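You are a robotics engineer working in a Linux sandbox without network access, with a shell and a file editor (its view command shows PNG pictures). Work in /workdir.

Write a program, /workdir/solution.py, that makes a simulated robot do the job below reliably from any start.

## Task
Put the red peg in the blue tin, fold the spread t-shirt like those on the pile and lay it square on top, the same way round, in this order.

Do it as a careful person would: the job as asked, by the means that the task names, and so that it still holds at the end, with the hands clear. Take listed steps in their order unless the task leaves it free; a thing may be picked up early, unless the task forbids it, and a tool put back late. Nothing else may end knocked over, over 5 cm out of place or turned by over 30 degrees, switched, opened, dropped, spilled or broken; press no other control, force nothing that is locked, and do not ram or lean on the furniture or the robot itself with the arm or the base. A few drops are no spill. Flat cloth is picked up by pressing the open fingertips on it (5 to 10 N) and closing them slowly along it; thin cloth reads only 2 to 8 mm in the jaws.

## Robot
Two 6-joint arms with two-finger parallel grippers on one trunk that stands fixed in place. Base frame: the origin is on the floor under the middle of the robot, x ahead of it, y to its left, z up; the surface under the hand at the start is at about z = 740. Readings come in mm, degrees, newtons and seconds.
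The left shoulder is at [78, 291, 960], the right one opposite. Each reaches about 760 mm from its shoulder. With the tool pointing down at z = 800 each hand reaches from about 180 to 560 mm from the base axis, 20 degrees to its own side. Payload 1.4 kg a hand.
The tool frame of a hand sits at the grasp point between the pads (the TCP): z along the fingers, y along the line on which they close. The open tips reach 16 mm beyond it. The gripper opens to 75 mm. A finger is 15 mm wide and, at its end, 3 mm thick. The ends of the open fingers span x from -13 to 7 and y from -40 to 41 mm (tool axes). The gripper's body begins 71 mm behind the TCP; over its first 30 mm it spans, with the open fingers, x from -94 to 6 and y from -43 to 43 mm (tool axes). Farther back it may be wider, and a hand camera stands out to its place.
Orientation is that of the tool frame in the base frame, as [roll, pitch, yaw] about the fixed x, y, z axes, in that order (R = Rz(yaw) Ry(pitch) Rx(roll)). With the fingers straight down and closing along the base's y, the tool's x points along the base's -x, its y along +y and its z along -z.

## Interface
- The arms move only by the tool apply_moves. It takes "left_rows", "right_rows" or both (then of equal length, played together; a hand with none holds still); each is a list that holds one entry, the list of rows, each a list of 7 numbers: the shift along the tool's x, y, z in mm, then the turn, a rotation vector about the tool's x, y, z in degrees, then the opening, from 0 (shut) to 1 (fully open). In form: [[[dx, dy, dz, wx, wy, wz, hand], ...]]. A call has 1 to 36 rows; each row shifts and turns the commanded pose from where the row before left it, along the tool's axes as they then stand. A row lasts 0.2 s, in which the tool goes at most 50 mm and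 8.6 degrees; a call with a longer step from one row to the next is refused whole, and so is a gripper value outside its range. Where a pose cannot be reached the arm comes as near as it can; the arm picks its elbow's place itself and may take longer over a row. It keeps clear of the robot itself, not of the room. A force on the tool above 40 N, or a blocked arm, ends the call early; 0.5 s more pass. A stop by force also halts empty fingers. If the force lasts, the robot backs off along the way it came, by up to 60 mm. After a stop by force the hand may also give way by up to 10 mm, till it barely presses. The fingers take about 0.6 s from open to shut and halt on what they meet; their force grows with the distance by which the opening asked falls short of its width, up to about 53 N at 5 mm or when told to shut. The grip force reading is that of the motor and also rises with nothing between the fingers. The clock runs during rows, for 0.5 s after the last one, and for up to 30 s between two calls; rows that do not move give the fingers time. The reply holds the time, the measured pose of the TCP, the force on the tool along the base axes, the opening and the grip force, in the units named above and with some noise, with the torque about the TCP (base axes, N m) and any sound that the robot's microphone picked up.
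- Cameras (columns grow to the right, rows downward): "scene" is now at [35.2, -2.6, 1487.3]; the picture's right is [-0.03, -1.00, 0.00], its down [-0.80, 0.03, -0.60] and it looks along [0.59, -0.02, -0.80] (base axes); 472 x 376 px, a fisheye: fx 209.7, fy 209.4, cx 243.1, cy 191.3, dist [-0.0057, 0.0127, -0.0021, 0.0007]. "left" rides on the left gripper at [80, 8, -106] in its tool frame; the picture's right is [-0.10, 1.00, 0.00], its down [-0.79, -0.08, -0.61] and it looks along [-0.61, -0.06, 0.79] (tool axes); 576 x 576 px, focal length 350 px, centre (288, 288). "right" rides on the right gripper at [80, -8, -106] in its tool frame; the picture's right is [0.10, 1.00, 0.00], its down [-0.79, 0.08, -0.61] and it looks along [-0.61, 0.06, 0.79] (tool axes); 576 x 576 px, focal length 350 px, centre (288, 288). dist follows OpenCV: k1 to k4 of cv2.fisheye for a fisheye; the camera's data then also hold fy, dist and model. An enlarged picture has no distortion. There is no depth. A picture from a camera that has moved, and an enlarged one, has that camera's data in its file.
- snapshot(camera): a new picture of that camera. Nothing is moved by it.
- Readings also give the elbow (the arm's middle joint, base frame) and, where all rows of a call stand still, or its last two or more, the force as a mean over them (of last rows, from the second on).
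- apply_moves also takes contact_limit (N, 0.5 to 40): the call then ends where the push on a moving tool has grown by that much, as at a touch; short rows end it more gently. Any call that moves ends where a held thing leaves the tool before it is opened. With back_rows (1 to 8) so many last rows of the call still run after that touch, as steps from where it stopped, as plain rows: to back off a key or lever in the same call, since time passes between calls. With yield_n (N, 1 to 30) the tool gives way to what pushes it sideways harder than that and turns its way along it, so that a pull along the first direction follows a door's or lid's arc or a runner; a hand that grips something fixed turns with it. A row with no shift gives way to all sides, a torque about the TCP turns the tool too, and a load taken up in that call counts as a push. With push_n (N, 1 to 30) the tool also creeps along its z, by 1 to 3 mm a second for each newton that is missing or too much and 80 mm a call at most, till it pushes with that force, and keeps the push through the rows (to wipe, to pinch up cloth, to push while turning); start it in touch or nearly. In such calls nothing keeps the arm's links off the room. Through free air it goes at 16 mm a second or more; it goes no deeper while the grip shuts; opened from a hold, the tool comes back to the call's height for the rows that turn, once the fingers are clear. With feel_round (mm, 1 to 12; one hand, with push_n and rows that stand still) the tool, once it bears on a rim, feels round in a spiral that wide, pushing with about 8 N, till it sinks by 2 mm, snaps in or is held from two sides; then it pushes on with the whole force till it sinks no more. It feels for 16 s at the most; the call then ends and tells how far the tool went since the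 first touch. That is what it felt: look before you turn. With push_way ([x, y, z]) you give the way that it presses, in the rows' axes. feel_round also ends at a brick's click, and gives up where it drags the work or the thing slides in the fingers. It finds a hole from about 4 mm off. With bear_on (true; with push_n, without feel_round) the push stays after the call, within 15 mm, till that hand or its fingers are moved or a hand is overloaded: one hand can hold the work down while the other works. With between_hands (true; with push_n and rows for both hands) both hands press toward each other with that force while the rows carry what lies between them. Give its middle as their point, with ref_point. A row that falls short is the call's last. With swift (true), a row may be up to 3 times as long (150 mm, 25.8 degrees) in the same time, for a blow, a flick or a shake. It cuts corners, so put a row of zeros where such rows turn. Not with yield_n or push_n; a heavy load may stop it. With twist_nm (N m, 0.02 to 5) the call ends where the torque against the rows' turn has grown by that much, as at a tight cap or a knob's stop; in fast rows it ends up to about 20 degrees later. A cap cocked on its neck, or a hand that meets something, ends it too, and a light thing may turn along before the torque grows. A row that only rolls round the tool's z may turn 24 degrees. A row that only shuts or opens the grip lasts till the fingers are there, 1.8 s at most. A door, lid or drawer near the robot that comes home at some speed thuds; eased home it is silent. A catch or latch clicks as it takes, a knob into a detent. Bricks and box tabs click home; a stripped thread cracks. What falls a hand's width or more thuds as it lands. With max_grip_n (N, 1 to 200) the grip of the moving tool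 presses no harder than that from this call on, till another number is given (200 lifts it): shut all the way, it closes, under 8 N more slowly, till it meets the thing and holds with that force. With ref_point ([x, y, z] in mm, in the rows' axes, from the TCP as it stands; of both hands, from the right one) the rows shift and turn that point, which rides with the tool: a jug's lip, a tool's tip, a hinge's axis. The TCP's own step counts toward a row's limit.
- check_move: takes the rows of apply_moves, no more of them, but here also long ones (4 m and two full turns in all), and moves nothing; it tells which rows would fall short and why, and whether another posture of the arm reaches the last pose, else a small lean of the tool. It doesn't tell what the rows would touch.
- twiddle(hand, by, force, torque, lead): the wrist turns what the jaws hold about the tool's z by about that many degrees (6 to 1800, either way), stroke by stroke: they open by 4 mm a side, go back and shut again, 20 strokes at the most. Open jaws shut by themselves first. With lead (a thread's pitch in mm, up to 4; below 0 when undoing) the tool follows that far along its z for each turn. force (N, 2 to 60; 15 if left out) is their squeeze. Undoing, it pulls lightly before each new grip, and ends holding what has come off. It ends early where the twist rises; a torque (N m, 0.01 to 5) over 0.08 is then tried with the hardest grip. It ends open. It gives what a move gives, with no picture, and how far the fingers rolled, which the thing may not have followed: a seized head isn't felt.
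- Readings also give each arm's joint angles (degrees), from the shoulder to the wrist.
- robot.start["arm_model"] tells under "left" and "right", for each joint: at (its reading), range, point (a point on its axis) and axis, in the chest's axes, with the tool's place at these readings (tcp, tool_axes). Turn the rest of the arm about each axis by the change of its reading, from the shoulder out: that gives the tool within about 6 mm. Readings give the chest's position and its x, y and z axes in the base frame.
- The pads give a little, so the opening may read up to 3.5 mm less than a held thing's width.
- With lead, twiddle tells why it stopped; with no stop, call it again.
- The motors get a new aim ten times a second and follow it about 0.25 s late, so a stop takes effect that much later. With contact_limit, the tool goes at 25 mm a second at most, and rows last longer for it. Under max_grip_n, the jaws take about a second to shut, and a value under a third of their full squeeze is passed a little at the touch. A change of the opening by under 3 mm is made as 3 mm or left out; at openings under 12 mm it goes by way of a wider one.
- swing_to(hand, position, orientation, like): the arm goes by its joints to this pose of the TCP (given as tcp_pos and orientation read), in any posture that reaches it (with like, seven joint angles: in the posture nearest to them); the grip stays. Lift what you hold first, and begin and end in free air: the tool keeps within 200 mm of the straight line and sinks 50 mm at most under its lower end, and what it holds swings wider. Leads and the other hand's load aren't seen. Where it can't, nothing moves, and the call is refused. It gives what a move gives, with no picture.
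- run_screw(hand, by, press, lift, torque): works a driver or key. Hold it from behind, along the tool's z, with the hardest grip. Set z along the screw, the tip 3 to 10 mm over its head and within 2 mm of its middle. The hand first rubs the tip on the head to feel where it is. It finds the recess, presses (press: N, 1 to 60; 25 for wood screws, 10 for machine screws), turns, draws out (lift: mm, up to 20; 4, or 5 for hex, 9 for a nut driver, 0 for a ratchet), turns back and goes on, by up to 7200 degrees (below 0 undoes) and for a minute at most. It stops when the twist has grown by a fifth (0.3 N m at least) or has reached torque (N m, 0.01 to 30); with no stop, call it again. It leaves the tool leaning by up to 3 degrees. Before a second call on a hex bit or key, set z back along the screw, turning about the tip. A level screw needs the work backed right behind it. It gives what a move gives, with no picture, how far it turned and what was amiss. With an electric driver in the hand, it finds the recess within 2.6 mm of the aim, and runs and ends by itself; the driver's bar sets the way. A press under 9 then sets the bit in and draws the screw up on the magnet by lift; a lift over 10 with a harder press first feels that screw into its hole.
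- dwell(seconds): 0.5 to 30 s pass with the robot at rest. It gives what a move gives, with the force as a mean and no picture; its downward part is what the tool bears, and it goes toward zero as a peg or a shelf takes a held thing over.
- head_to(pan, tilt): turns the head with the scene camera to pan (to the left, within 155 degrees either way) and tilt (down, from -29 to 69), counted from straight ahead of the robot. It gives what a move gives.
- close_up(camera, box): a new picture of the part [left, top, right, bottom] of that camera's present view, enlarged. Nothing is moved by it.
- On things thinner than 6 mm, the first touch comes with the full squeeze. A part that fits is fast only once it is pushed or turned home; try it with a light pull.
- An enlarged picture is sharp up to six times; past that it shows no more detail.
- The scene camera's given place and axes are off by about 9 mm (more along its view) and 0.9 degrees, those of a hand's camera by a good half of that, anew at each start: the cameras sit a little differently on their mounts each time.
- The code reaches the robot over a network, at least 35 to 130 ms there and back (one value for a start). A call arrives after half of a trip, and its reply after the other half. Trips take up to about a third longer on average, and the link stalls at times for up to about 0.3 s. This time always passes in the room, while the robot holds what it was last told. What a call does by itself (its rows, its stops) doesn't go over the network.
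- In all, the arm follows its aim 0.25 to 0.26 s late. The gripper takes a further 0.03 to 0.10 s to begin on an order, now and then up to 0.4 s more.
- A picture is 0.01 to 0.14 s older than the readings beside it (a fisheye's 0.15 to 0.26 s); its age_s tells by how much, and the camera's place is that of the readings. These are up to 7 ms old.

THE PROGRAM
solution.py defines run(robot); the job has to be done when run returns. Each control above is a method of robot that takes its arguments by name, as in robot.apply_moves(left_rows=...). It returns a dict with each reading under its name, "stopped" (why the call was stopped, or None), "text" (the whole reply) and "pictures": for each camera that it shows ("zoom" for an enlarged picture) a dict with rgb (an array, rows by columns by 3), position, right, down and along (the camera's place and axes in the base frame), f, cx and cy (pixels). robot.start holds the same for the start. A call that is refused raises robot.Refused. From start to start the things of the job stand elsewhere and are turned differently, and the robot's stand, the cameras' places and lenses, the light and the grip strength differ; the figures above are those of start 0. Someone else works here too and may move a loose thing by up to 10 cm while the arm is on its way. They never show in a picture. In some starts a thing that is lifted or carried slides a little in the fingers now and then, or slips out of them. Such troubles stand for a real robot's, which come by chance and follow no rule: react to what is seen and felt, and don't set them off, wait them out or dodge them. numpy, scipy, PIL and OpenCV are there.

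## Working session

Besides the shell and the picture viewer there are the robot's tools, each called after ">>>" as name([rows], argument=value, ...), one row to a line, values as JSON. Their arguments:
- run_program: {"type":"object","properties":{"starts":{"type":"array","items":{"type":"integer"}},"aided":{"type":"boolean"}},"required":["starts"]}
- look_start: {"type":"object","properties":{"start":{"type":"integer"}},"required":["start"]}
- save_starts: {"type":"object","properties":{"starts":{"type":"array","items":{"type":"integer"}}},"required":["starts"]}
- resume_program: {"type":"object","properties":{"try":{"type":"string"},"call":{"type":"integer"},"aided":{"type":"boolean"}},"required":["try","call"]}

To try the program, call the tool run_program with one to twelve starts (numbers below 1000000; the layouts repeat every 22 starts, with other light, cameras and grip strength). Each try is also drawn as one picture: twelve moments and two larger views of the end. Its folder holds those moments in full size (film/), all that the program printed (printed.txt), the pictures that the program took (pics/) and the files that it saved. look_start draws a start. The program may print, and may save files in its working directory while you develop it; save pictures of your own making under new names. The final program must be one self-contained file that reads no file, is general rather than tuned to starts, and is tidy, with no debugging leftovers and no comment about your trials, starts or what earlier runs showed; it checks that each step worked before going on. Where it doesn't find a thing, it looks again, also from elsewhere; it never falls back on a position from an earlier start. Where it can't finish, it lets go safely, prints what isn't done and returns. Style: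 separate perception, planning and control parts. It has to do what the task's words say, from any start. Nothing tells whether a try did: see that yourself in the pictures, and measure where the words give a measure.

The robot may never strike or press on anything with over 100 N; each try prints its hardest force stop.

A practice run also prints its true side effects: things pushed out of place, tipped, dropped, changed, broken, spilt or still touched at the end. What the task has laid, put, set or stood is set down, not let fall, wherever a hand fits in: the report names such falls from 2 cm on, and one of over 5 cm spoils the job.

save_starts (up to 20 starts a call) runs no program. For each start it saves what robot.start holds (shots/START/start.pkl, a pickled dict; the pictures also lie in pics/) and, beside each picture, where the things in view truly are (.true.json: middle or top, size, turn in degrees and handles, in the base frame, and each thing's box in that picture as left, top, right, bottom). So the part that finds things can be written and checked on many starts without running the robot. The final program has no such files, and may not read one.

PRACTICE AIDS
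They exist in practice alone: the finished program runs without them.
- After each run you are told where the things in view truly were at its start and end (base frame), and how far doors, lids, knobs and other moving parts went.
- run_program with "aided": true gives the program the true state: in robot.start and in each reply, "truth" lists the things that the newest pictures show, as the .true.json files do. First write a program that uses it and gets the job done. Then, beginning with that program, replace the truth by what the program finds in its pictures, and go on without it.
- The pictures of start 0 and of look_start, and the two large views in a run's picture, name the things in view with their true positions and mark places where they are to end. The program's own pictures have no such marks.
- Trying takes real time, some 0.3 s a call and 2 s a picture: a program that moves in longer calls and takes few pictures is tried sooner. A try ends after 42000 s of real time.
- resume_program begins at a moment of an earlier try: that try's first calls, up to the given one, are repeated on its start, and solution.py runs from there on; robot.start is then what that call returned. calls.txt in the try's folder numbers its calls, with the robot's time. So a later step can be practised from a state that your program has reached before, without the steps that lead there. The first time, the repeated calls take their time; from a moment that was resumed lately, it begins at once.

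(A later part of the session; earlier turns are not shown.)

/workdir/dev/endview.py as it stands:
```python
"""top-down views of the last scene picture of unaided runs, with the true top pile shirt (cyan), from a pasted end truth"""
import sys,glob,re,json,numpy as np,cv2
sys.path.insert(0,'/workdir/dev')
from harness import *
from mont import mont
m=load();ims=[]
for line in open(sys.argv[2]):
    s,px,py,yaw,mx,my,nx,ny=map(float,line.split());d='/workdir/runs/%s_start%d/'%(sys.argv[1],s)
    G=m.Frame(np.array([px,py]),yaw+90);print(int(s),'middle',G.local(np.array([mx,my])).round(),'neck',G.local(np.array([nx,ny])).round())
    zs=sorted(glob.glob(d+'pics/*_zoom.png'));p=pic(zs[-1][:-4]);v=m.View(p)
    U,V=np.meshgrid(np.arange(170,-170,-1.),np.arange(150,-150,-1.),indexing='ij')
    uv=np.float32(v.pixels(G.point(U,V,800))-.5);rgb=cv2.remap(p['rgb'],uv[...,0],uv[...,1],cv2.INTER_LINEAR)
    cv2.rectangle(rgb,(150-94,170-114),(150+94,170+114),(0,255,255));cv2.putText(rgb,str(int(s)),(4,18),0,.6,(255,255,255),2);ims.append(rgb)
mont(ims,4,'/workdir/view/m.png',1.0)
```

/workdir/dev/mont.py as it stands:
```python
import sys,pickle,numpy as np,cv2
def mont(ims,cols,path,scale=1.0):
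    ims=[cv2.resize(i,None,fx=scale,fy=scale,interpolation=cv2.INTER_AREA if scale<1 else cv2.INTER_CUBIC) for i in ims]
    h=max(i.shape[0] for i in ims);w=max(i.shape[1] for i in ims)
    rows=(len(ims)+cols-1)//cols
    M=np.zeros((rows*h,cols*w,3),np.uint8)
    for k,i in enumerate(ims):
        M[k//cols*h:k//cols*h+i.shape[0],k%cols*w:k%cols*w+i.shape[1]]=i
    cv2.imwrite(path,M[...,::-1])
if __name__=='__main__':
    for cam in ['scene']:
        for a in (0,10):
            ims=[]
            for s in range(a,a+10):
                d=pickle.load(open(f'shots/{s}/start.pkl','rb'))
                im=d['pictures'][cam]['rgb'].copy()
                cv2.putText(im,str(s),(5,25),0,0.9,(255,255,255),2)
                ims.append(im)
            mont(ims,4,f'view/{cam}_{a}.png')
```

>>> run_program(starts=[602,603,604,605,606,607,608,609,610,611,612,613])

```text
start 602: the program ran to its end; ended at 419 s after 232 calls; force stops 0; side effects: none; picture: runs/048_start602/film.png
truly, at the start (base frame, mm): red peg middle [457.0, 43.0, 748.0], turned -9.0 degrees; yellow t-shirt middle [551.0, -189.0, 742.0], its own corners (two of the hem, then the upper outer ends) [[303.0, -48.0, 742.0], [338.0, -379.0, 742.0], [692.0, -428.0, 743.0], [639.0, 74.0, 743.0]], the middle of its top edge [753.0, -168.0, 742.0], 100% lying open; blue tin middle [542.0, 226.0, 763.0], turned -111.0 degrees
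truly, at the end (base frame, mm): red peg middle [543.0, 223.0, 752.0], turned -6.0 degrees; blue tin inside top [542.0, 226.0, 744.0], turned -21.0 degrees; yellow t-shirt middle [464.0, -532.0, 792.0], its own corners (two of the hem, then the upper outer ends) [[569.0, -547.0, 783.0], [528.0, -560.0, 783.0], [486.0, -484.0, 783.0], [476.0, -575.0, 792.0]], the middle of its top edge [570.0, -584.0, 783.0], 30% lying open; blue tin middle [542.0, 226.0, 763.0], turned -111.0 degrees; folded yellow t-shirt middle [476.0, -535.0, 771.0], turned -115.0 degrees; folded yellow t-shirt middle [482.0, -536.0, 750.0], turned -117.0 degrees; medium clay pot middle [410.0, 710.0, 1141.0], turned 0.0 degrees

start 603: the program ran to its end; ended at 370 s after 217 calls; force stops 0; side effects: none; picture: runs/048_start603/film.png
truly, at the start (base frame, mm): blue tin inside top [340.0, 268.0, 744.0], turned -1.0 degrees; yellow t-shirt middle [501.0, -39.0, 742.0], its own corners (two of the hem, then the upper outer ends) [[253.0, 102.0, 742.0], [288.0, -229.0, 742.0], [642.0, -278.0, 743.0], [589.0, 224.0, 743.0]], the middle of its top edge [703.0, -18.0, 742.0], 100% lying open; blue tin middle [340.0, 268.0, 763.0], turned -91.0 degrees; folded yellow t-shirt middle [407.0, -396.0, 771.0], turned -77.0 degrees; medium clay pot middle [360.0, 860.0, 1141.0], turned 0.0 degrees; folded yellow t-shirt middle [420.0, -395.0, 750.0], turned -80.0 degrees
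truly, at the end (base frame, mm): red peg middle [334.0, 267.0, 752.0], turned -5.0 degrees; blue tin inside top [339.0, 268.0, 744.0], turned -1.0 degrees; yellow t-shirt middle [404.0, -397.0, 792.0], its own corners (two of the hem, then the upper outer ends) [[494.0, -329.0, 783.0], [481.0, -381.0, 783.0], [400.0, -342.0, 783.0], [442.0, -427.0, 793.0]], the middle of its top edge [518.0, -375.0, 784.0], 29% lying open; blue tin middle [339.0, 268.0, 763.0], turned -91.0 degrees; folded yellow t-shirt middle [414.0, -391.0, 771.0], turned -76.0 degrees; folded yellow t-shirt middle [427.0, -387.0, 750.0], turned -79.0 degrees

start 604: the program ran to its end; ended at 401 s after 239 calls; force stops 0; side effects: none; picture: runs/048_start604/film.png
truly, at the start (base frame, mm): red peg middle [503.0, 110.0, 748.0], turned -48.0 degrees; blue tin inside top [481.0, 226.0, 744.0], turned -6.0 degrees; yellow t-shirt middle [551.0, -139.0, 742.0], its own corners (two of the hem, then the upper outer ends) [[303.0, 2.0, 742.0], [338.0, -329.0, 742.0], [692.0, -378.0, 743.0], [639.0, 124.0, 743.0]], the middle of its top edge [753.0, -118.0, 742.0], 100% lying open; blue tin middle [481.0, 226.0, 763.0], turned -96.0 degrees; folded yellow t-shirt middle [472.0, -480.0, 771.0], turned -75.0 degrees
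truly, at the end (base frame, mm): red peg middle [479.0, 227.0, 752.0], turned -11.0 degrees; blue tin inside top [481.0, 226.0, 744.0], turned -6.0 degrees; yellow t-shirt middle [456.0, -490.0, 791.0], its own corners (two of the hem, then the upper outer ends) [[541.0, -438.0, 783.0], [528.0, -481.0, 783.0], [440.0, -447.0, 783.0], [509.0, -516.0, 793.0]], the middle of its top edge [574.0, -463.0, 783.0], 30% lying open; blue tin middle [481.0, 226.0, 763.0], turned -96.0 degrees; folded yellow t-shirt middle [473.0, -479.0, 771.0], turned -76.0 degrees; folded yellow t-shirt middle [486.0, -475.0, 750.0], turned -78.0 degrees

start 605: the program ran to its end; ended at 404 s after 244 calls; force stops 0; side effects: none; picture: runs/048_start605/film.png
truly, at the start (base frame, mm): red peg middle [443.0, -4.0, 748.0], turned 4.0 degrees; blue tin inside top [513.0, 126.0, 744.0], turned -59.0 degrees; yellow t-shirt middle [551.0, -239.0, 742.0], its own corners (two of the hem, then the upper outer ends) [[303.0, -98.0, 742.0], [338.0, -429.0, 742.0], [692.0, -478.0, 743.0], [639.0, 24.0, 743.0]], the middle of its top edge [753.0, -218.0, 742.0], 100% lying open; blue tin middle [513.0, 126.0, 763.0], turned -149.0 degrees
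truly, at the end (base frame, mm): red peg middle [508.0, 122.0, 752.0], turned -21.0 degrees; blue tin inside top [513.0, 126.0, 744.0], turned -59.0 degrees; yellow t-shirt middle [454.0, -586.0, 792.0], its own corners (two of the hem, then the upper outer ends) [[558.0, -591.0, 783.0], [523.0, -621.0, 783.0], [497.0, -546.0, 783.0], [467.0, -631.0, 796.0]], the middle of its top edge [565.0, -628.0, 783.0], 30% lying open; medium clay pot middle [410.0, 660.0, 1141.0], turned 0.0 degrees; blue tin middle [513.0, 126.0, 763.0], turned -149.0 degrees; folded yellow t-shirt middle [463.0, -586.0, 771.0], turned -111.0 degrees; folded yellow t-shirt middle [470.0, -589.0, 750.0], turned -112.0 degrees

start 606: the program ran to its end; ended at 436 s after 246 calls; force stops 0; side effects: none; picture: runs/048_start606/film.png
truly, at the start (base frame, mm): red peg middle [360.0, 55.0, 748.0], turned -1.0 degrees; blue tin inside top [499.0, 167.0, 744.0], turned 11.0 degrees; yellow t-shirt middle [501.0, -189.0, 742.0], its own corners (two of the hem, then the upper outer ends) [[253.0, -48.0, 742.0], [288.0, -379.0, 742.0], [642.0, -428.0, 743.0], [589.0, 74.0, 743.0]], the middle of its top edge [703.0, -168.0, 742.0], 100% lying open; blue tin middle [499.0, 167.0, 763.0], turned -79.0 degrees
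truly, at the end (base frame, mm): red peg middle [497.0, 164.0, 752.0], turned -13.0 degrees; blue tin inside top [499.0, 167.0, 744.0], turned 11.0 degrees; yellow t-shirt middle [476.0, -553.0, 792.0], its own corners (two of the hem, then the upper outer ends) [[581.0, -576.0, 783.0], [539.0, -570.0, 783.0], [492.0, -499.0, 783.0], [490.0, -598.0, 794.0]], the middle of its top edge [584.0, -609.0, 783.0], 29% lying open; blue tin middle [499.0, 167.0, 763.0], turned -79.0 degrees; folded yellow t-shirt middle [495.0, -559.0, 771.0], turned -114.0 degrees; medium clay pot middle [360.0, 710.0, 1141.0], turned 0.0 degrees; folded yellow t-shirt middle [500.0, -561.0, 750.0], turned -116.0 degrees

start 607: the program ran to its end; ended at 395 s after 230 calls; force stops 0; side effects: none; picture: runs/048_start607/film.png
truly, at the start (base frame, mm): red peg middle [329.0, 74.0, 748.0], turned 1.0 degrees; blue tin inside top [595.0, 268.0, 744.0], turned -19.0 degrees; yellow t-shirt middle [501.0, -139.0, 742.0], its own corners (two of the hem, then the upper outer ends) [[253.0, 2.0, 742.0], [288.0, -329.0, 742.0], [642.0, -378.0, 743.0], [589.0, 124.0, 743.0]], the middle of its top edge [703.0, -118.0, 742.0], 100% lying open; blue tin middle [595.0, 268.0, 763.0], turned -109.0 degrees
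truly, at the end (base frame, mm): red peg middle [591.0, 266.0, 752.0], turned -9.0 degrees; blue tin inside top [595.0, 268.0, 744.0], turned -19.0 degrees; yellow t-shirt middle [419.0, -509.0, 793.0], its own corners (two of the hem, then the upper outer ends) [[489.0, -474.0, 799.0], [466.0, -524.0, 787.0], [433.0, -463.0, 783.0], [459.0, -551.0, 797.0]], the middle of its top edge [531.0, -557.0, 783.0], 29% lying open; folded yellow t-shirt middle [437.0, -514.0, 771.0], turned -108.0 degrees; folded yellow t-shirt middle [444.0, -521.0, 750.0], turned -109.0 degrees; blue tin middle [595.0, 268.0, 763.0], turned -109.0 degrees

start 608: the program ran to its end; ended at 389 s after 240 calls; force stops 0; side effects: none; picture: runs/048_start608/film.png
truly, at the start (base frame, mm): red peg middle [369.0, 2.0, 748.0], turned 13.0 degrees; yellow t-shirt middle [551.0, -189.0, 742.0], its own corners (two of the hem, then the upper outer ends) [[303.0, -48.0, 742.0], [338.0, -379.0, 742.0], [692.0, -428.0, 743.0], [639.0, 74.0, 743.0]], the middle of its top edge [753.0, -168.0, 742.0], 100% lying open; blue tin middle [546.0, 196.0, 763.0], turned -80.0 degrees; folded yellow t-shirt middle [448.0, -543.0, 771.0], turned -84.0 degrees; folded yellow t-shirt middle [461.0, -546.0, 750.0], turned -86.0 degrees
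truly, at the end (base frame, mm): red peg middle [547.0, 196.0, 752.0], turned -11.0 degrees; blue tin inside top [546.0, 196.0, 744.0], turned 10.0 degrees; yellow t-shirt middle [437.0, -545.0, 792.0], its own corners (two of the hem, then the upper outer ends) [[540.0, -487.0, 783.0], [502.0, -535.0, 783.0], [418.0, -502.0, 783.0], [469.0, -571.0, 791.0]], the middle of its top edge [554.0, -531.0, 785.0], 29% lying open; folded yellow t-shirt middle [451.0, -543.0, 771.0], turned -83.0 degrees; folded yellow t-shirt middle [464.0, -539.0, 750.0], turned -85.0 degrees; blue tin middle [546.0, 196.0, 763.0], turned -80.0 degrees; medium clay pot middle [410.0, 710.0, 1141.0], turned 0.0 degrees

start 609: the program ran to its end; ended at 449 s after 265 calls; force stops 0; side effects: none; picture: runs/048_start609/film.png
truly, at the start (base frame, mm): red peg middle [462.0, 66.0, 748.0], turned -31.0 degrees; blue tin inside top [515.0, 171.0, 744.0], turned -1.0 degrees; yellow t-shirt middle [551.0, -189.0, 742.0], its own corners (two of the hem, then the upper outer ends) [[303.0, -48.0, 742.0], [338.0, -379.0, 742.0], [692.0, -428.0, 743.0], [639.0, 74.0, 743.0]], the middle of its top edge [753.0, -168.0, 742.0], 100% lying open; blue tin middle [515.0, 171.0, 763.0], turned -91.0 degrees
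truly, at the end (base frame, mm): red peg middle [519.0, 171.0, 752.0], turned -19.0 degrees; blue tin inside top [515.0, 171.0, 744.0], turned -1.0 degrees; yellow t-shirt middle [483.0, -580.0, 792.0], its own corners (two of the hem, then the upper outer ends) [[584.0, -550.0, 783.0], [558.0, -575.0, 783.0], [476.0, -529.0, 783.0], [521.0, -617.0, 800.0]], the middle of its top edge [600.0, -592.0, 783.0], 29% lying open; blue tin middle [515.0, 171.0, 763.0], turned -91.0 degrees; folded yellow t-shirt middle [496.0, -582.0, 771.0], turned -92.0 degrees; folded yellow t-shirt middle [507.0, -586.0, 750.0], turned -94.0 degrees; medium clay pot middle [410.0, 710.0, 1141.0], turned 0.0 degrees

start 610: the program ran to its end; ended at 428 s after 248 calls; force stops 0; side effects: none; picture: runs/048_start610/film.png
truly, at the start (base frame, mm): red peg middle [341.0, 29.0, 748.0], turned -34.0 degrees; blue tin inside top [567.0, 178.0, 744.0], turned 15.0 degrees; yellow t-shirt middle [501.0, -189.0, 742.0], its own corners (two of the hem, then the upper outer ends) [[253.0, -48.0, 742.0], [288.0, -379.0, 742.0], [642.0, -428.0, 743.0], [589.0, 74.0, 743.0]], the middle of its top edge [703.0, -168.0, 742.0], 100% lying open; blue tin middle [567.0, 178.0, 763.0], turned -75.0 degrees
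truly, at the end (base frame, mm): red peg middle [564.0, 179.0, 752.0], turned -12.0 degrees; blue tin inside top [567.0, 178.0, 744.0], turned 15.0 degrees; yellow t-shirt middle [509.0, -585.0, 792.0], its own corners (two of the hem, then the upper outer ends) [[582.0, -506.0, 783.0], [561.0, -549.0, 783.0], [478.0, -549.0, 783.0], [550.0, -602.0, 794.0]], the middle of its top edge [615.0, -531.0, 783.0], 29% lying open; blue tin middle [567.0, 178.0, 763.0], turned -75.0 degrees; medium clay pot middle [360.0, 710.0, 1141.0], turned 0.0 degrees; folded yellow t-shirt middle [524.0, -579.0, 771.0], turned -59.0 degrees; folded yellow t-shirt middle [531.0, -582.0, 750.0], turned -58.0 degrees

start 611: the program ran to its end; ended at 407 s after 233 calls; force stops 0; side effects: none; picture: runs/048_start611/film.png
truly, at the start (base frame, mm): red peg middle [473.0, -33.0, 748.0], turned -41.0 degrees; yellow t-shirt middle [551.0, -239.0, 742.0], its own corners (two of the hem, then the upper outer ends) [[303.0, -98.0, 742.0], [338.0, -429.0, 742.0], [692.0, -478.0, 743.0], [639.0, 24.0, 743.0]], the middle of its top edge [753.0, -218.0, 742.0], 100% lying open; blue tin middle [501.0, 151.0, 763.0], turned -106.0 degrees
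truly, at the end (base frame, mm): red peg middle [501.0, 152.0, 752.0], turned -18.0 degrees; blue tin inside top [501.0, 151.0, 744.0], turned -16.0 degrees; yellow t-shirt middle [476.0, -616.0, 792.0], its own corners (two of the hem, then the upper outer ends) [[575.0, -577.0, 783.0], [545.0, -607.0, 783.0], [461.0, -567.0, 783.0], [508.0, -649.0, 791.0]], the middle of its top edge [596.0, -605.0, 785.0], 29% lying open; blue tin middle [501.0, 151.0, 763.0], turned -106.0 degrees; medium clay pot middle [410.0, 660.0, 1141.0], turned 0.0 degrees; folded yellow t-shirt middle [498.0, -608.0, 771.0], turned -81.0 degrees; folded yellow t-shirt middle [509.0, -606.0, 750.0], turned -81.0 degrees; large clay pot middle [-22.0, 660.0, 870.0], turned 0.0 degrees

start 612: the program ran to its end; ended at 389 s after 226 calls; force stops 0; side effects: none; picture: runs/048_start612/film.png
truly, at the start (base frame, mm): red peg middle [373.0, 135.0, 748.0], turned 14.0 degrees; blue tin inside top [386.0, 256.0, 744.0], turned -5.0 degrees; yellow t-shirt middle [551.0, -89.0, 742.0], its own corners (two of the hem, then the upper outer ends) [[303.0, 52.0, 742.0], [338.0, -279.0, 742.0], [692.0, -328.0, 743.0], [639.0, 174.0, 743.0]], the middle of its top edge [753.0, -68.0, 742.0], 100% lying open; blue tin middle [386.0, 256.0, 763.0], turned -95.0 degrees; folded yellow t-shirt middle [515.0, -473.0, 771.0], turned -99.0 degrees
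truly, at the end (base frame, mm): red peg middle [387.0, 254.0, 752.0], turned -8.0 degrees; blue tin inside top [386.0, 256.0, 744.0], turned -5.0 degrees; yellow t-shirt middle [514.0, -472.0, 792.0], its own corners (two of the hem, then the upper outer ends) [[628.0, -424.0, 783.0], [586.0, -480.0, 783.0], [521.0, -422.0, 783.0], [545.0, -491.0, 792.0]], the middle of its top edge [627.0, -499.0, 784.0], 30% lying open; blue tin middle [386.0, 256.0, 763.0], turned -95.0 degrees; folded yellow t-shirt middle [522.0, -470.0, 771.0], turned -102.0 degrees; folded yellow t-shirt middle [530.0, -478.0, 750.0], turned -104.0 degrees

start 613: the program ran to its end; ended at 464 s after 267 calls; force stops 0; side effects: none; picture: runs/048_start613/film.png
truly, at the start (base frame, mm): red peg middle [480.0, -3.0, 748.0], turned -6.0 degrees; yellow t-shirt middle [551.0, -189.0, 742.0], its own corners (two of the hem, then the upper outer ends) [[303.0, -48.0, 742.0], [338.0, -379.0, 742.0], [692.0, -428.0, 743.0], [639.0, 74.0, 743.0]], the middle of its top edge [753.0, -168.0, 742.0], 100% lying open; blue tin middle [497.0, 200.0, 763.0], turned -50.0 degrees
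truly, at the end (base frame, mm): red peg middle [495.0, 199.0, 752.0], turned -13.0 degrees; blue tin inside top [497.0, 200.0, 744.0], turned 40.0 degrees; yellow t-shirt middle [458.0, -552.0, 793.0], its own corners (two of the hem, then the upper outer ends) [[537.0, -494.0, 783.0], [529.0, -521.0, 783.0], [454.0, -490.0, 782.0], [496.0, -585.0, 791.0]], the middle of its top edge [568.0, -514.0, 783.0], 28% lying open; blue tin middle [497.0, 200.0, 763.0], turned -50.0 degrees; folded yellow t-shirt middle [464.0, -546.0, 771.0], turned -75.0 degrees; folded yellow t-shirt middle [477.0, -545.0, 750.0], turned -74.0 degrees; medium clay pot middle [410.0, 710.0, 1141.0], turned 0.0 degrees
```

```bash
cd /workdir; for d in runs/048_*; do echo "$d swings $(grep -c swing_to $d/calls.txt) printed: $(cat $d/printed.txt | tr '\n' ' ')"; done
cat > dev/end048.txt <<'E'
602 476 -535 -115 464 -532 570 -584
603 414 -391 -76 404 -397 518 -375
604 473 -479 -76 456 -490 574 -463
605 463 -586 -111 454 -586 565 -628
606 495 -559 -114 476 -553 584 -609
607 437 -514 -108 419 -509 531 -557
608 451 -543 -83 437 -545 554 -531
609 496 -582 -92 483 -580 600 -592
610 524 -579 -59 509 -585 615 -531
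611 498 -608 -81 476 -616 596 -605
612 522 -470 -102 514 -472 627 -499
613 464 -546 -75 458 -552 568 -514
E
python3 dev/endview.py 048 dev/end048.txt
```

```text
runs/048_start602 swings 2 printed: 
runs/048_start603 swings 2 printed: 
runs/048_start604 swings 2 printed: 
runs/048_start605 swings 2 printed: 
runs/048_start606 swings 2 printed: 
runs/048_start607 swings 2 printed: 
runs/048_start608 swings 2 printed: 
runs/048_start609 swings 2 printed: 
runs/048_start610 swings 2 printed: 
runs/048_start611 swings 2 printed: 
runs/048_start612 swings 2 printed: 
runs/048_start613 swings 2 printed: 
602 middle [-12.  -2.] neck [106.  -5.]
603 middle [-11.  -3.] neck [105. -10.]
604 middle [-19.  -7.] neck [102.  -9.]
605 middle [-8. -3.] neck [110.  -3.]
606 middle [-20.  -2.] neck [102.  -9.]
607 middle [-19.  -1.] neck [103. -12.]
608 middle [-14.  -0.] neck [104.  -1.]
609 middle [-13.   2.] neck [104.  -6.]
610 middle [-16.   3.] neck [103.  -6.]
611 middle [-23.  -4.] neck [ 97. -12.]
612 middle [-7. -4.] neck [109.  -7.]
613 middle [-7. -4.] neck [109.   4.]
```

View /workdir/view/m.png

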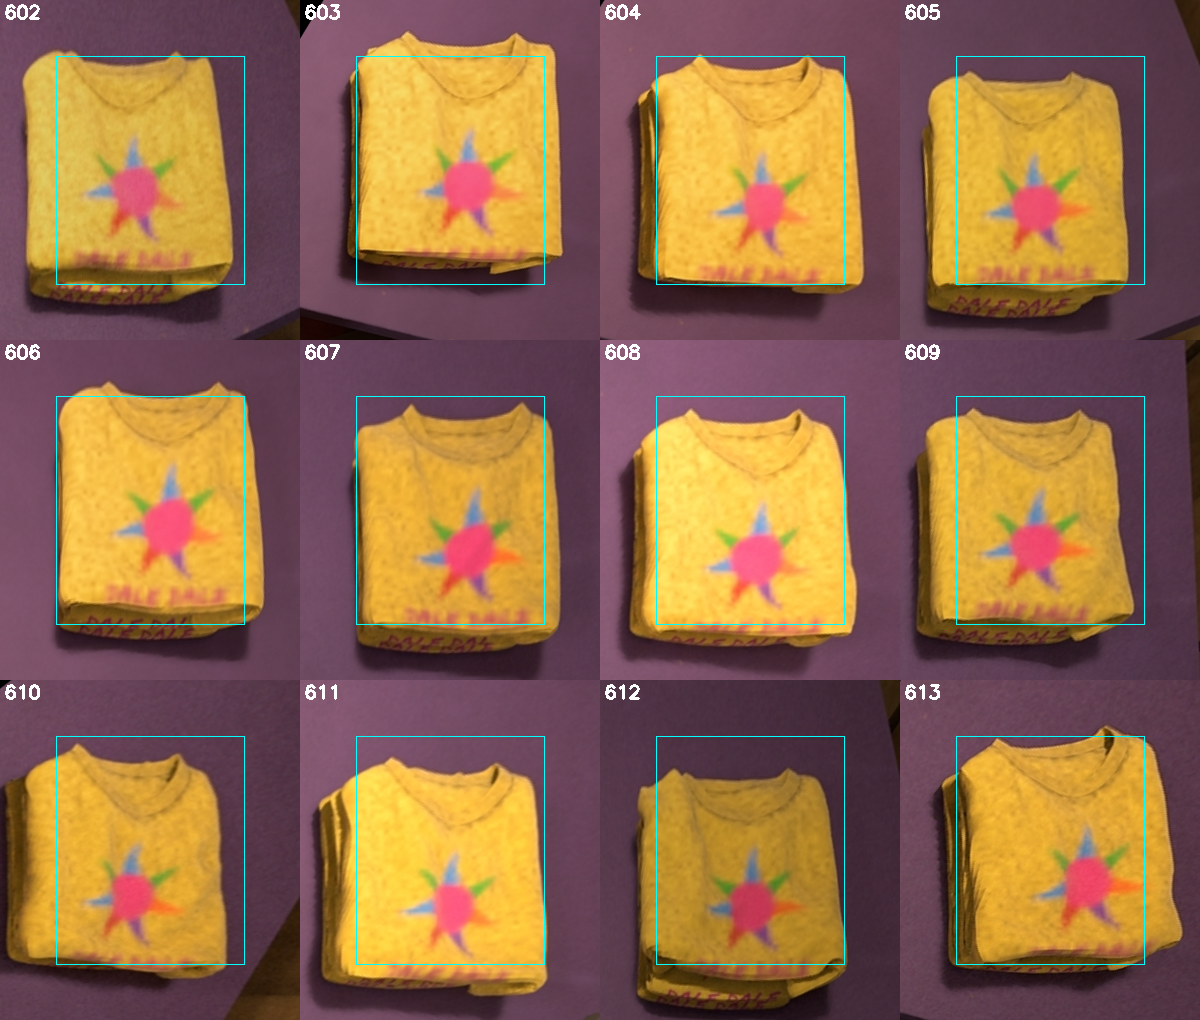

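```bash
cd /workdir; sed -n 1,40p solution.py; grep -niE "start [0-9]|trial|earlier|debug|todo|tried|experiment|run [0-9]" solution.py; grep -n "print(" solution.py; python3 - <<'E'
import ast,re
s=open('solution.py').read();t=ast.parse(s)
names=[n.name for n in ast.walk(t) if isinstance(n,(ast.FunctionDef,ast.ClassDef))]+[x.id for n in ast.walk(t) if isinstance(n,ast.Assign) for y in n.targets for x in ast.walk(y) if isinstance(x,ast.Name) and x.id.isupper()]
print('unused',[n for n in set(names) if len(re.findall(r'\b%s\b'%n,s))<2])
E
```

```text
"""Put the red peg in the blue tin, fold the t-shirt and lay it on the pile.

Lengths are in mm and angles in degrees, in the base frame. A hand's pose is the
place of its fingertips and the orientation of its tool frame.
"""
from collections import namedtuple
from contextlib import contextmanager, suppress

import cv2
import numpy as np
from scipy.ndimage import gaussian_filter1d
from scipy.optimize import least_squares
from scipy.spatial import cKDTree
from scipy.spatial.transform import Rotation

HANDS = ("left", "right")
TABLE_Z = 740.0
CLOTH_Z = TABLE_Z + 2.5
FULL_OPENING = 75.0
FINGERTIPS = np.array([3.0, 0.0, 16.0])     # in the tool frame
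UP = np.array([0.0, 0.0, 1.0])

Pose = namedtuple("Pose", "tip axes")       # one pose, or a path of stacked poses


class Trouble(Exception):
    """A step cannot be carried out."""


class Slip(Trouble):
    """A move ended because what the fingers held left them."""


# A picture that makes no sense may also end a computation with one of the others.
MISHAPS = (Trouble, ArithmeticError, LookupError, ValueError, cv2.error)


# ======================================================================
# Geometry and kinematics
# ======================================================================
1595:        self.head_aims = list(HEAD_AIMS)        # those not yet tried
507:def find_print(view, border):
1650:        print_at = self.spread.local(view.on_level(find_print(view, border), CLOTH_Z))[0]
1932:        print(f"Not done: {'; '.join(undone)} ({trouble}).")
1937:            print(f"Not done: sliding the pile back to its place ({trouble}).")
unused []
```

>>> run_program(starts=[614,615,616,617,618,619,620,621,622,623,629,635])

```text
start 614: the program ran to its end; ended at 397 s after 225 calls; force stops 0; side effects: none; picture: runs/049_start614/film.png
truly, at the start (base frame, mm): red peg middle [543.0, 296.0, 748.0], turned -9.0 degrees; blue tin inside top [354.0, 242.0, 744.0], turned -19.0 degrees; yellow t-shirt middle [501.0, -39.0, 742.0], its own corners (two of the hem, then the upper outer ends) [[253.0, 102.0, 742.0], [288.0, -229.0, 742.0], [642.0, -278.0, 743.0], [589.0, 224.0, 743.0]], the middle of its top edge [703.0, -18.0, 742.0], 100% lying open; blue tin middle [354.0, 242.0, 763.0], turned -109.0 degrees
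truly, at the end (base frame, mm): red peg middle [359.0, 239.0, 752.0], turned -9.0 degrees; blue tin inside top [354.0, 242.0, 744.0], turned -19.0 degrees; yellow t-shirt middle [423.0, -415.0, 791.0], its own corners (two of the hem, then the upper outer ends) [[522.0, -356.0, 783.0], [494.0, -389.0, 783.0], [406.0, -360.0, 783.0], [466.0, -450.0, 792.0]], the middle of its top edge [534.0, -386.0, 785.0], 28% lying open; blue tin middle [354.0, 242.0, 763.0], turned -109.0 degrees; folded yellow t-shirt middle [443.0, -401.0, 771.0], turned -74.0 degrees; folded yellow t-shirt middle [456.0, -399.0, 750.0], turned -76.0 degrees

start 615: the program ran to its end; ended at 408 s after 240 calls; force stops 0; side effects: none; picture: runs/049_start615/film.png
truly, at the start (base frame, mm): red peg middle [445.0, 71.0, 748.0], turned 17.0 degrees; blue tin inside top [524.0, 185.0, 744.0], turned 10.0 degrees; yellow t-shirt middle [501.0, -189.0, 742.0], its own corners (two of the hem, then the upper outer ends) [[253.0, -48.0, 742.0], [288.0, -379.0, 742.0], [642.0, -428.0, 743.0], [589.0, 74.0, 743.0]], the middle of its top edge [703.0, -168.0, 742.0], 100% lying open; blue tin middle [524.0, 185.0, 763.0], turned -80.0 degrees; folded yellow t-shirt middle [427.0, -586.0, 771.0], turned -64.0 degrees; folded yellow t-shirt middle [439.0, -591.0, 750.0], turned -67.0 degrees
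truly, at the end (base frame, mm): red peg middle [524.0, 187.0, 752.0], turned -17.0 degrees; blue tin inside top [524.0, 185.0, 744.0], turned 10.0 degrees; yellow t-shirt middle [421.0, -588.0, 791.0], its own corners (two of the hem, then the upper outer ends) [[498.0, -509.0, 783.0], [493.0, -561.0, 783.0], [408.0, -540.0, 783.0], [461.0, -608.0, 791.0]], the middle of its top edge [527.0, -539.0, 783.0], 30% lying open; folded yellow t-shirt middle [432.0, -581.0, 771.0], turned -63.0 degrees; blue tin middle [524.0, 185.0, 763.0], turned -80.0 degrees; folded yellow t-shirt middle [444.0, -582.0, 750.0], turned -65.0 degrees; medium clay pot middle [360.0, 710.0, 1141.0], turned 0.0 degrees

start 616: the program ran to its end; ended at 385 s after 229 calls; force stops 0; side effects: none; picture: runs/049_start616/film.png
truly, at the start (base frame, mm): red peg middle [444.0, 122.0, 748.0], turned 6.0 degrees; blue tin inside top [420.0, 232.0, 744.0], turned -24.0 degrees; yellow t-shirt middle [501.0, -139.0, 742.0], its own corners (two of the hem, then the upper outer ends) [[253.0, 2.0, 742.0], [288.0, -329.0, 742.0], [642.0, -378.0, 743.0], [589.0, 124.0, 743.0]], the middle of its top edge [703.0, -118.0, 742.0], 100% lying open; blue tin middle [420.0, 232.0, 763.0], turned -114.0 degrees
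truly, at the end (base frame, mm): red peg middle [422.0, 231.0, 752.0], turned -9.0 degrees; blue tin inside top [420.0, 232.0, 744.0], turned -24.0 degrees; yellow t-shirt middle [389.0, -520.0, 791.0], its own corners (two of the hem, then the upper outer ends) [[498.0, -491.0, 783.0], [461.0, -527.0, 783.0], [394.0, -473.0, 783.0], [419.0, -559.0, 791.0]], the middle of its top edge [505.0, -526.0, 784.0], 28% lying open; blue tin middle [420.0, 232.0, 763.0], turned -114.0 degrees; folded yellow t-shirt middle [413.0, -515.0, 771.0], turned -90.0 degrees; folded yellow t-shirt middle [424.0, -519.0, 750.0], turned -92.0 degrees; medium clay pot middle [360.0, 760.0, 1141.0], turned 0.0 degrees

start 617: the program ran to its end; ended at 421 s after 248 calls; force stops 0; side effects: none; picture: runs/049_start617/film.png
truly, at the start (base frame, mm): red peg middle [498.0, 79.0, 748.0], turned -12.0 degrees; blue tin inside top [555.0, 174.0, 744.0], turned -8.0 degrees; yellow t-shirt middle [501.0, -189.0, 742.0], its own corners (two of the hem, then the upper outer ends) [[253.0, -48.0, 742.0], [288.0, -379.0, 742.0], [642.0, -428.0, 743.0], [589.0, 74.0, 743.0]], the middle of its top edge [703.0, -168.0, 742.0], 100% lying open; blue tin middle [555.0, 174.0, 763.0], turned -98.0 degrees
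truly, at the end (base frame, mm): red peg middle [557.0, 173.0, 752.0], turned -14.0 degrees; blue tin inside top [555.0, 174.0, 744.0], turned -8.0 degrees; yellow t-shirt middle [467.0, -572.0, 793.0], its own corners (two of the hem, then the upper outer ends) [[562.0, -512.0, 783.0], [533.0, -534.0, 783.0], [438.0, -518.0, 782.0], [507.0, -602.0, 791.0]], the middle of its top edge [581.0, -549.0, 785.0], 28% lying open; folded yellow t-shirt middle [475.0, -562.0, 771.0], turned -74.0 degrees; blue tin middle [555.0, 174.0, 763.0], turned -98.0 degrees; folded yellow t-shirt middle [487.0, -559.0, 750.0], turned -76.0 degrees; medium clay pot middle [360.0, 710.0, 1141.0], turned 0.0 degrees

start 618: the program ran to its end; ended at 379 s after 227 calls; force stops 0; side effects: none; picture: runs/049_start618/film.png
truly, at the start (base frame, mm): red peg middle [343.0, 83.0, 748.0], turned -46.0 degrees; yellow t-shirt middle [501.0, -139.0, 742.0], its own corners (two of the hem, then the upper outer ends) [[253.0, 2.0, 742.0], [288.0, -329.0, 742.0], [642.0, -378.0, 743.0], [589.0, 124.0, 743.0]], the middle of its top edge [703.0, -118.0, 742.0], 100% lying open; blue tin middle [581.0, 235.0, 763.0], turned -71.0 degrees
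truly, at the end (base frame, mm): red peg middle [577.0, 236.0, 752.0], turned -6.0 degrees; blue tin inside top [581.0, 235.0, 744.0], turned 19.0 degrees; yellow t-shirt middle [446.0, -495.0, 793.0], its own corners (two of the hem, then the upper outer ends) [[545.0, -470.0, 783.0], [512.0, -503.0, 783.0], [446.0, -449.0, 782.0], [469.0, -532.0, 791.0]], the middle of its top edge [557.0, -540.0, 783.0], 29% lying open; folded yellow t-shirt middle [461.0, -497.0, 771.0], turned -108.0 degrees; folded yellow t-shirt middle [469.0, -503.0, 750.0], turned -110.0 degrees; blue tin middle [581.0, 235.0, 763.0], turned -71.0 degrees

start 619: the program ran to its end; ended at 411 s after 236 calls; force stops 0; side effects: none; picture: runs/049_start619/film.png
truly, at the start (base frame, mm): red peg middle [303.0, 119.0, 748.0], turned -51.0 degrees; blue tin inside top [471.0, 271.0, 744.0], turned 35.0 degrees; yellow t-shirt middle [451.0, -139.0, 742.0], its own corners (two of the hem, then the upper outer ends) [[203.0, 2.0, 742.0], [238.0, -329.0, 742.0], [592.0, -378.0, 743.0], [539.0, 124.0, 743.0]], the middle of its top edge [653.0, -118.0, 742.0], 100% lying open; blue tin middle [471.0, 271.0, 763.0], turned -55.0 degrees
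truly, at the end (base frame, mm): red peg middle [464.0, 273.0, 752.0], turned 0.0 degrees; blue tin inside top [470.0, 271.0, 744.0], turned 34.0 degrees; yellow t-shirt middle [316.0, -517.0, 792.0], its own corners (two of the hem, then the upper outer ends) [[439.0, -484.0, 783.0], [401.0, -509.0, 783.0], [306.0, -465.0, 783.0], [328.0, -556.0, 791.0]], the middle of its top edge [427.0, -526.0, 789.0], 28% lying open; folded yellow t-shirt middle [334.0, -514.0, 771.0], turned -90.0 degrees; folded yellow t-shirt middle [343.0, -519.0, 750.0], turned -91.0 degrees; blue tin middle [470.0, 271.0, 763.0], turned -56.0 degrees

start 620: the program ran to its end; ended at 404 s after 238 calls; force stops 0; side effects: none; picture: runs/049_start620/film.png
truly, at the start (base frame, mm): red peg middle [450.0, 71.0, 748.0], turned -23.0 degrees; blue tin inside top [514.0, 177.0, 744.0], turned -10.0 degrees; yellow t-shirt middle [551.0, -189.0, 742.0], its own corners (two of the hem, then the upper outer ends) [[303.0, -48.0, 742.0], [338.0, -379.0, 742.0], [692.0, -428.0, 743.0], [639.0, 74.0, 743.0]], the middle of its top edge [753.0, -168.0, 742.0], 100% lying open; blue tin middle [514.0, 177.0, 763.0], turned -100.0 degrees
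truly, at the end (base frame, mm): red peg middle [513.0, 177.0, 752.0], turned -19.0 degrees; blue tin inside top [514.0, 177.0, 744.0], turned -10.0 degrees; yellow t-shirt middle [454.0, -566.0, 792.0], its own corners (two of the hem, then the upper outer ends) [[565.0, -548.0, 783.0], [531.0, -577.0, 783.0], [464.0, -517.0, 783.0], [468.0, -607.0, 791.0]], the middle of its top edge [569.0, -583.0, 784.0], 29% lying open; blue tin middle [514.0, 177.0, 763.0], turned -100.0 degrees; folded yellow t-shirt middle [472.0, -562.0, 771.0], turned -96.0 degrees; folded yellow t-shirt middle [483.0, -571.0, 750.0], turned -98.0 degrees; medium clay pot middle [410.0, 710.0, 1141.0], turned 0.0 degrees

start 621: the program ran to its end; ended at 442 s after 255 calls; force stops 0; side effects: none; picture: runs/049_start621/film.png
truly, at the start (base frame, mm): red peg middle [451.0, 90.0, 748.0], turned -19.0 degrees; blue tin inside top [450.0, 221.0, 744.0], turned 25.0 degrees; yellow t-shirt middle [501.0, -189.0, 742.0], its own corners (two of the hem, then the upper outer ends) [[253.0, -48.0, 742.0], [288.0, -379.0, 742.0], [642.0, -428.0, 743.0], [589.0, 74.0, 743.0]], the middle of its top edge [703.0, -168.0, 742.0], 100% lying open; blue tin middle [450.0, 221.0, 763.0], turned -65.0 degrees; folded yellow t-shirt middle [462.0, -558.0, 771.0], turned -102.0 degrees; folded yellow t-shirt middle [470.0, -571.0, 750.0], turned -105.0 degrees
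truly, at the end (base frame, mm): red peg middle [450.0, 220.0, 752.0], turned -8.0 degrees; blue tin inside top [450.0, 221.0, 744.0], turned 25.0 degrees; yellow t-shirt middle [442.0, -560.0, 792.0], its own corners (two of the hem, then the upper outer ends) [[551.0, -538.0, 783.0], [499.0, -559.0, 783.0], [468.0, -509.0, 783.0], [461.0, -606.0, 791.0]], the middle of its top edge [564.0, -582.0, 783.0], 30% lying open; blue tin middle [450.0, 221.0, 763.0], turned -65.0 degrees; folded yellow t-shirt middle [462.0, -560.0, 771.0], turned -102.0 degrees; folded yellow t-shirt middle [470.0, -570.0, 750.0], turned -103.0 degrees; medium clay pot middle [360.0, 710.0, 1141.0], turned 0.0 degrees

start 622: the program ran to its end; ended at 393 s after 229 calls; force stops 0; side effects: none; picture: runs/049_start622/film.png
truly, at the start (base frame, mm): red peg middle [404.0, 158.0, 748.0], turned 6.0 degrees; blue tin inside top [362.0, 278.0, 744.0], turned -30.0 degrees; yellow t-shirt middle [501.0, -89.0, 742.0], its own corners (two of the hem, then the upper outer ends) [[253.0, 52.0, 742.0], [288.0, -279.0, 742.0], [642.0, -328.0, 743.0], [589.0, 174.0, 743.0]], the middle of its top edge [703.0, -68.0, 742.0], 100% lying open; blue tin middle [362.0, 278.0, 763.0], turned -120.0 degrees; folded yellow t-shirt middle [397.0, -425.0, 771.0], turned -98.0 degrees; folded yellow t-shirt middle [406.0, -441.0, 750.0], turned -100.0 degrees
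truly, at the end (base frame, mm): red peg middle [365.0, 276.0, 752.0], turned 1.0 degrees; blue tin inside top [362.0, 278.0, 744.0], turned -30.0 degrees; yellow t-shirt middle [381.0, -422.0, 792.0], its own corners (two of the hem, then the upper outer ends) [[448.0, -373.0, 787.0], [454.0, -441.0, 783.0], [401.0, -379.0, 783.0], [421.0, -450.0, 792.0]], the middle of its top edge [500.0, -444.0, 783.0], 31% lying open; blue tin middle [362.0, 278.0, 763.0], turned -120.0 degrees; folded yellow t-shirt middle [403.0, -421.0, 771.0], turned -96.0 degrees; folded yellow t-shirt middle [412.0, -431.0, 750.0], turned -98.0 degrees

start 623: the program ran to its end; ended at 395 s after 231 calls; force stops 0; side effects: none; picture: runs/049_start623/film.png
truly, at the start (base frame, mm): red peg middle [321.0, 37.0, 748.0], turned -10.0 degrees; blue tin inside top [350.0, 261.0, 744.0], turned 33.0 degrees; yellow t-shirt middle [451.0, -139.0, 742.0], its own corners (two of the hem, then the upper outer ends) [[203.0, 2.0, 742.0], [238.0, -329.0, 742.0], [592.0, -378.0, 743.0], [539.0, 124.0, 743.0]], the middle of its top edge [653.0, -118.0, 742.0], 100% lying open; blue tin middle [350.0, 261.0, 763.0], turned -57.0 degrees; folded yellow t-shirt middle [375.0, -516.0, 771.0], turned -100.0 degrees; folded yellow t-shirt middle [383.0, -530.0, 750.0], turned -102.0 degrees
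truly, at the end (base frame, mm): red peg middle [349.0, 260.0, 752.0], turned -10.0 degrees; blue tin inside top [350.0, 261.0, 744.0], turned 33.0 degrees; yellow t-shirt middle [361.0, -519.0, 792.0], its own corners (two of the hem, then the upper outer ends) [[470.0, -499.0, 783.0], [436.0, -528.0, 783.0], [366.0, -475.0, 782.0], [394.0, -562.0, 795.0]], the middle of its top edge [473.0, -542.0, 784.0], 29% lying open; blue tin middle [350.0, 261.0, 763.0], turned -57.0 degrees; folded yellow t-shirt middle [377.0, -518.0, 771.0], turned -98.0 degrees; folded yellow t-shirt middle [387.0, -530.0, 750.0], turned -100.0 degrees

start 629: the program ran to its end; ended at 403 s after 240 calls; force stops 0; side effects: none; picture: runs/049_start629/film.png
truly, at the start (base frame, mm): red peg middle [329.0, 74.0, 748.0], turned 1.0 degrees; blue tin inside top [595.0, 268.0, 744.0], turned -19.0 degrees; yellow t-shirt middle [501.0, -139.0, 742.0], its own corners (two of the hem, then the upper outer ends) [[253.0, 2.0, 742.0], [288.0, -329.0, 742.0], [642.0, -378.0, 743.0], [589.0, 124.0, 743.0]], the middle of its top edge [703.0, -118.0, 742.0], 100% lying open; blue tin middle [595.0, 268.0, 763.0], turned -109.0 degrees
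truly, at the end (base frame, mm): red peg middle [593.0, 267.0, 752.0], turned -2.0 degrees; blue tin inside top [595.0, 268.0, 744.0], turned -19.0 degrees; yellow t-shirt middle [432.0, -518.0, 793.0], its own corners (two of the hem, then the upper outer ends) [[539.0, -511.0, 783.0], [507.0, -545.0, 783.0], [438.0, -484.0, 783.0], [444.0, -549.0, 791.0]], the middle of its top edge [543.0, -549.0, 784.0], 29% lying open; folded yellow t-shirt middle [438.0, -519.0, 771.0], turned -106.0 degrees; folded yellow t-shirt middle [447.0, -525.0, 750.0], turned -108.0 degrees; blue tin middle [595.0, 268.0, 763.0], turned -109.0 degrees

start 635: the program ran to its end; ended at 445 s after 253 calls; force stops 0; side effects: none; picture: runs/049_start635/film.png
truly, at the start (base frame, mm): red peg middle [480.0, -3.0, 748.0], turned -6.0 degrees; yellow t-shirt middle [551.0, -189.0, 742.0], its own corners (two of the hem, then the upper outer ends) [[303.0, -48.0, 742.0], [338.0, -379.0, 742.0], [692.0, -428.0, 743.0], [639.0, 74.0, 743.0]], the middle of its top edge [753.0, -168.0, 742.0], 100% lying open; blue tin middle [497.0, 200.0, 763.0], turned -50.0 degrees
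truly, at the end (base frame, mm): red peg middle [494.0, 199.0, 752.0], turned -14.0 degrees; blue tin inside top [497.0, 200.0, 744.0], turned 40.0 degrees; yellow t-shirt middle [449.0, -554.0, 792.0], its own corners (two of the hem, then the upper outer ends) [[521.0, -484.0, 783.0], [512.0, -529.0, 783.0], [449.0, -497.0, 783.0], [492.0, -576.0, 795.0]], the middle of its top edge [565.0, -511.0, 783.0], 31% lying open; blue tin middle [497.0, 200.0, 763.0], turned -50.0 degrees; folded yellow t-shirt middle [458.0, -546.0, 771.0], turned -72.0 degrees; folded yellow t-shirt middle [471.0, -543.0, 750.0], turned -74.0 degrees; medium clay pot middle [410.0, 710.0, 1141.0], turned 0.0 degrees
```

```bash
cd /workdir; for d in runs/049_*; do echo "$d swings $(grep -c swing_to $d/calls.txt) printed: $(cat $d/printed.txt | tr '\n' ' ')"; done
cat > dev/end049.txt <<'E'
614 443 -401 -74 423 -415 534 -386
615 432 -581 -63 421 -588 527 -539
616 413 -515 -90 389 -520 505 -526
617 475 -562 -74 467 -572 581 -549
618 461 -497 -108 446 -495 557 -540
619 334 -514 -90 316 -517 427 -526
620 472 -562 -96 454 -566 569 -583
621 462 -560 -102 442 -560 564 -582
622 403 -421 -96 381 -422 500 -444
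623 377 -518 -98 361 -519 473 -542
629 438 -519 -106 432 -518 543 -549
635 458 -546 -72 449 -554 565 -511
E
python3 dev/endview.py 049 dev/end049.txt; cmp solution.py dev/built_v6.py && echo "solution = v6"; cmp solution.py runs/049_start614/solution.py && echo "as run"
```

```text
runs/049_start614 swings 2 printed: 
runs/049_start615 swings 2 printed: 
runs/049_start616 swings 2 printed: 
runs/049_start617 swings 2 printed: 
runs/049_start618 swings 2 printed: 
runs/049_start619 swings 2 printed: 
runs/049_start620 swings 2 printed: 
runs/049_start621 swings 2 printed: 
runs/049_start622 swings 2 printed: 
runs/049_start623 swings 2 printed: 
runs/049_start629 swings 2 printed: 
runs/049_start635 swings 2 printed: 
614 middle [-23.  -8.] neck [ 92. -11.]
615 middle [-13.  -1.] neck [104.  -6.]
616 middle [-24.  -5.] neck [ 92. -11.]
617 middle [-10.  -7.] neck [105. -17.]
618 middle [-15.  -3.] neck [105. -11.]
619 middle [-18.  -3.] neck [ 93. -12.]
620 middle [-17.  -6.] neck [ 99. -11.]
621 middle [-20.  -4.] neck [104.  -0.]
622 middle [-22.  -3.] neck [ 99. -13.]
623 middle [-16.  -3.] neck [ 98. -10.]
629 middle [-6. -1.] neck [109.   0.]
635 middle [-11.  -5.] neck [113.   0.]
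solution = v6
as run
```

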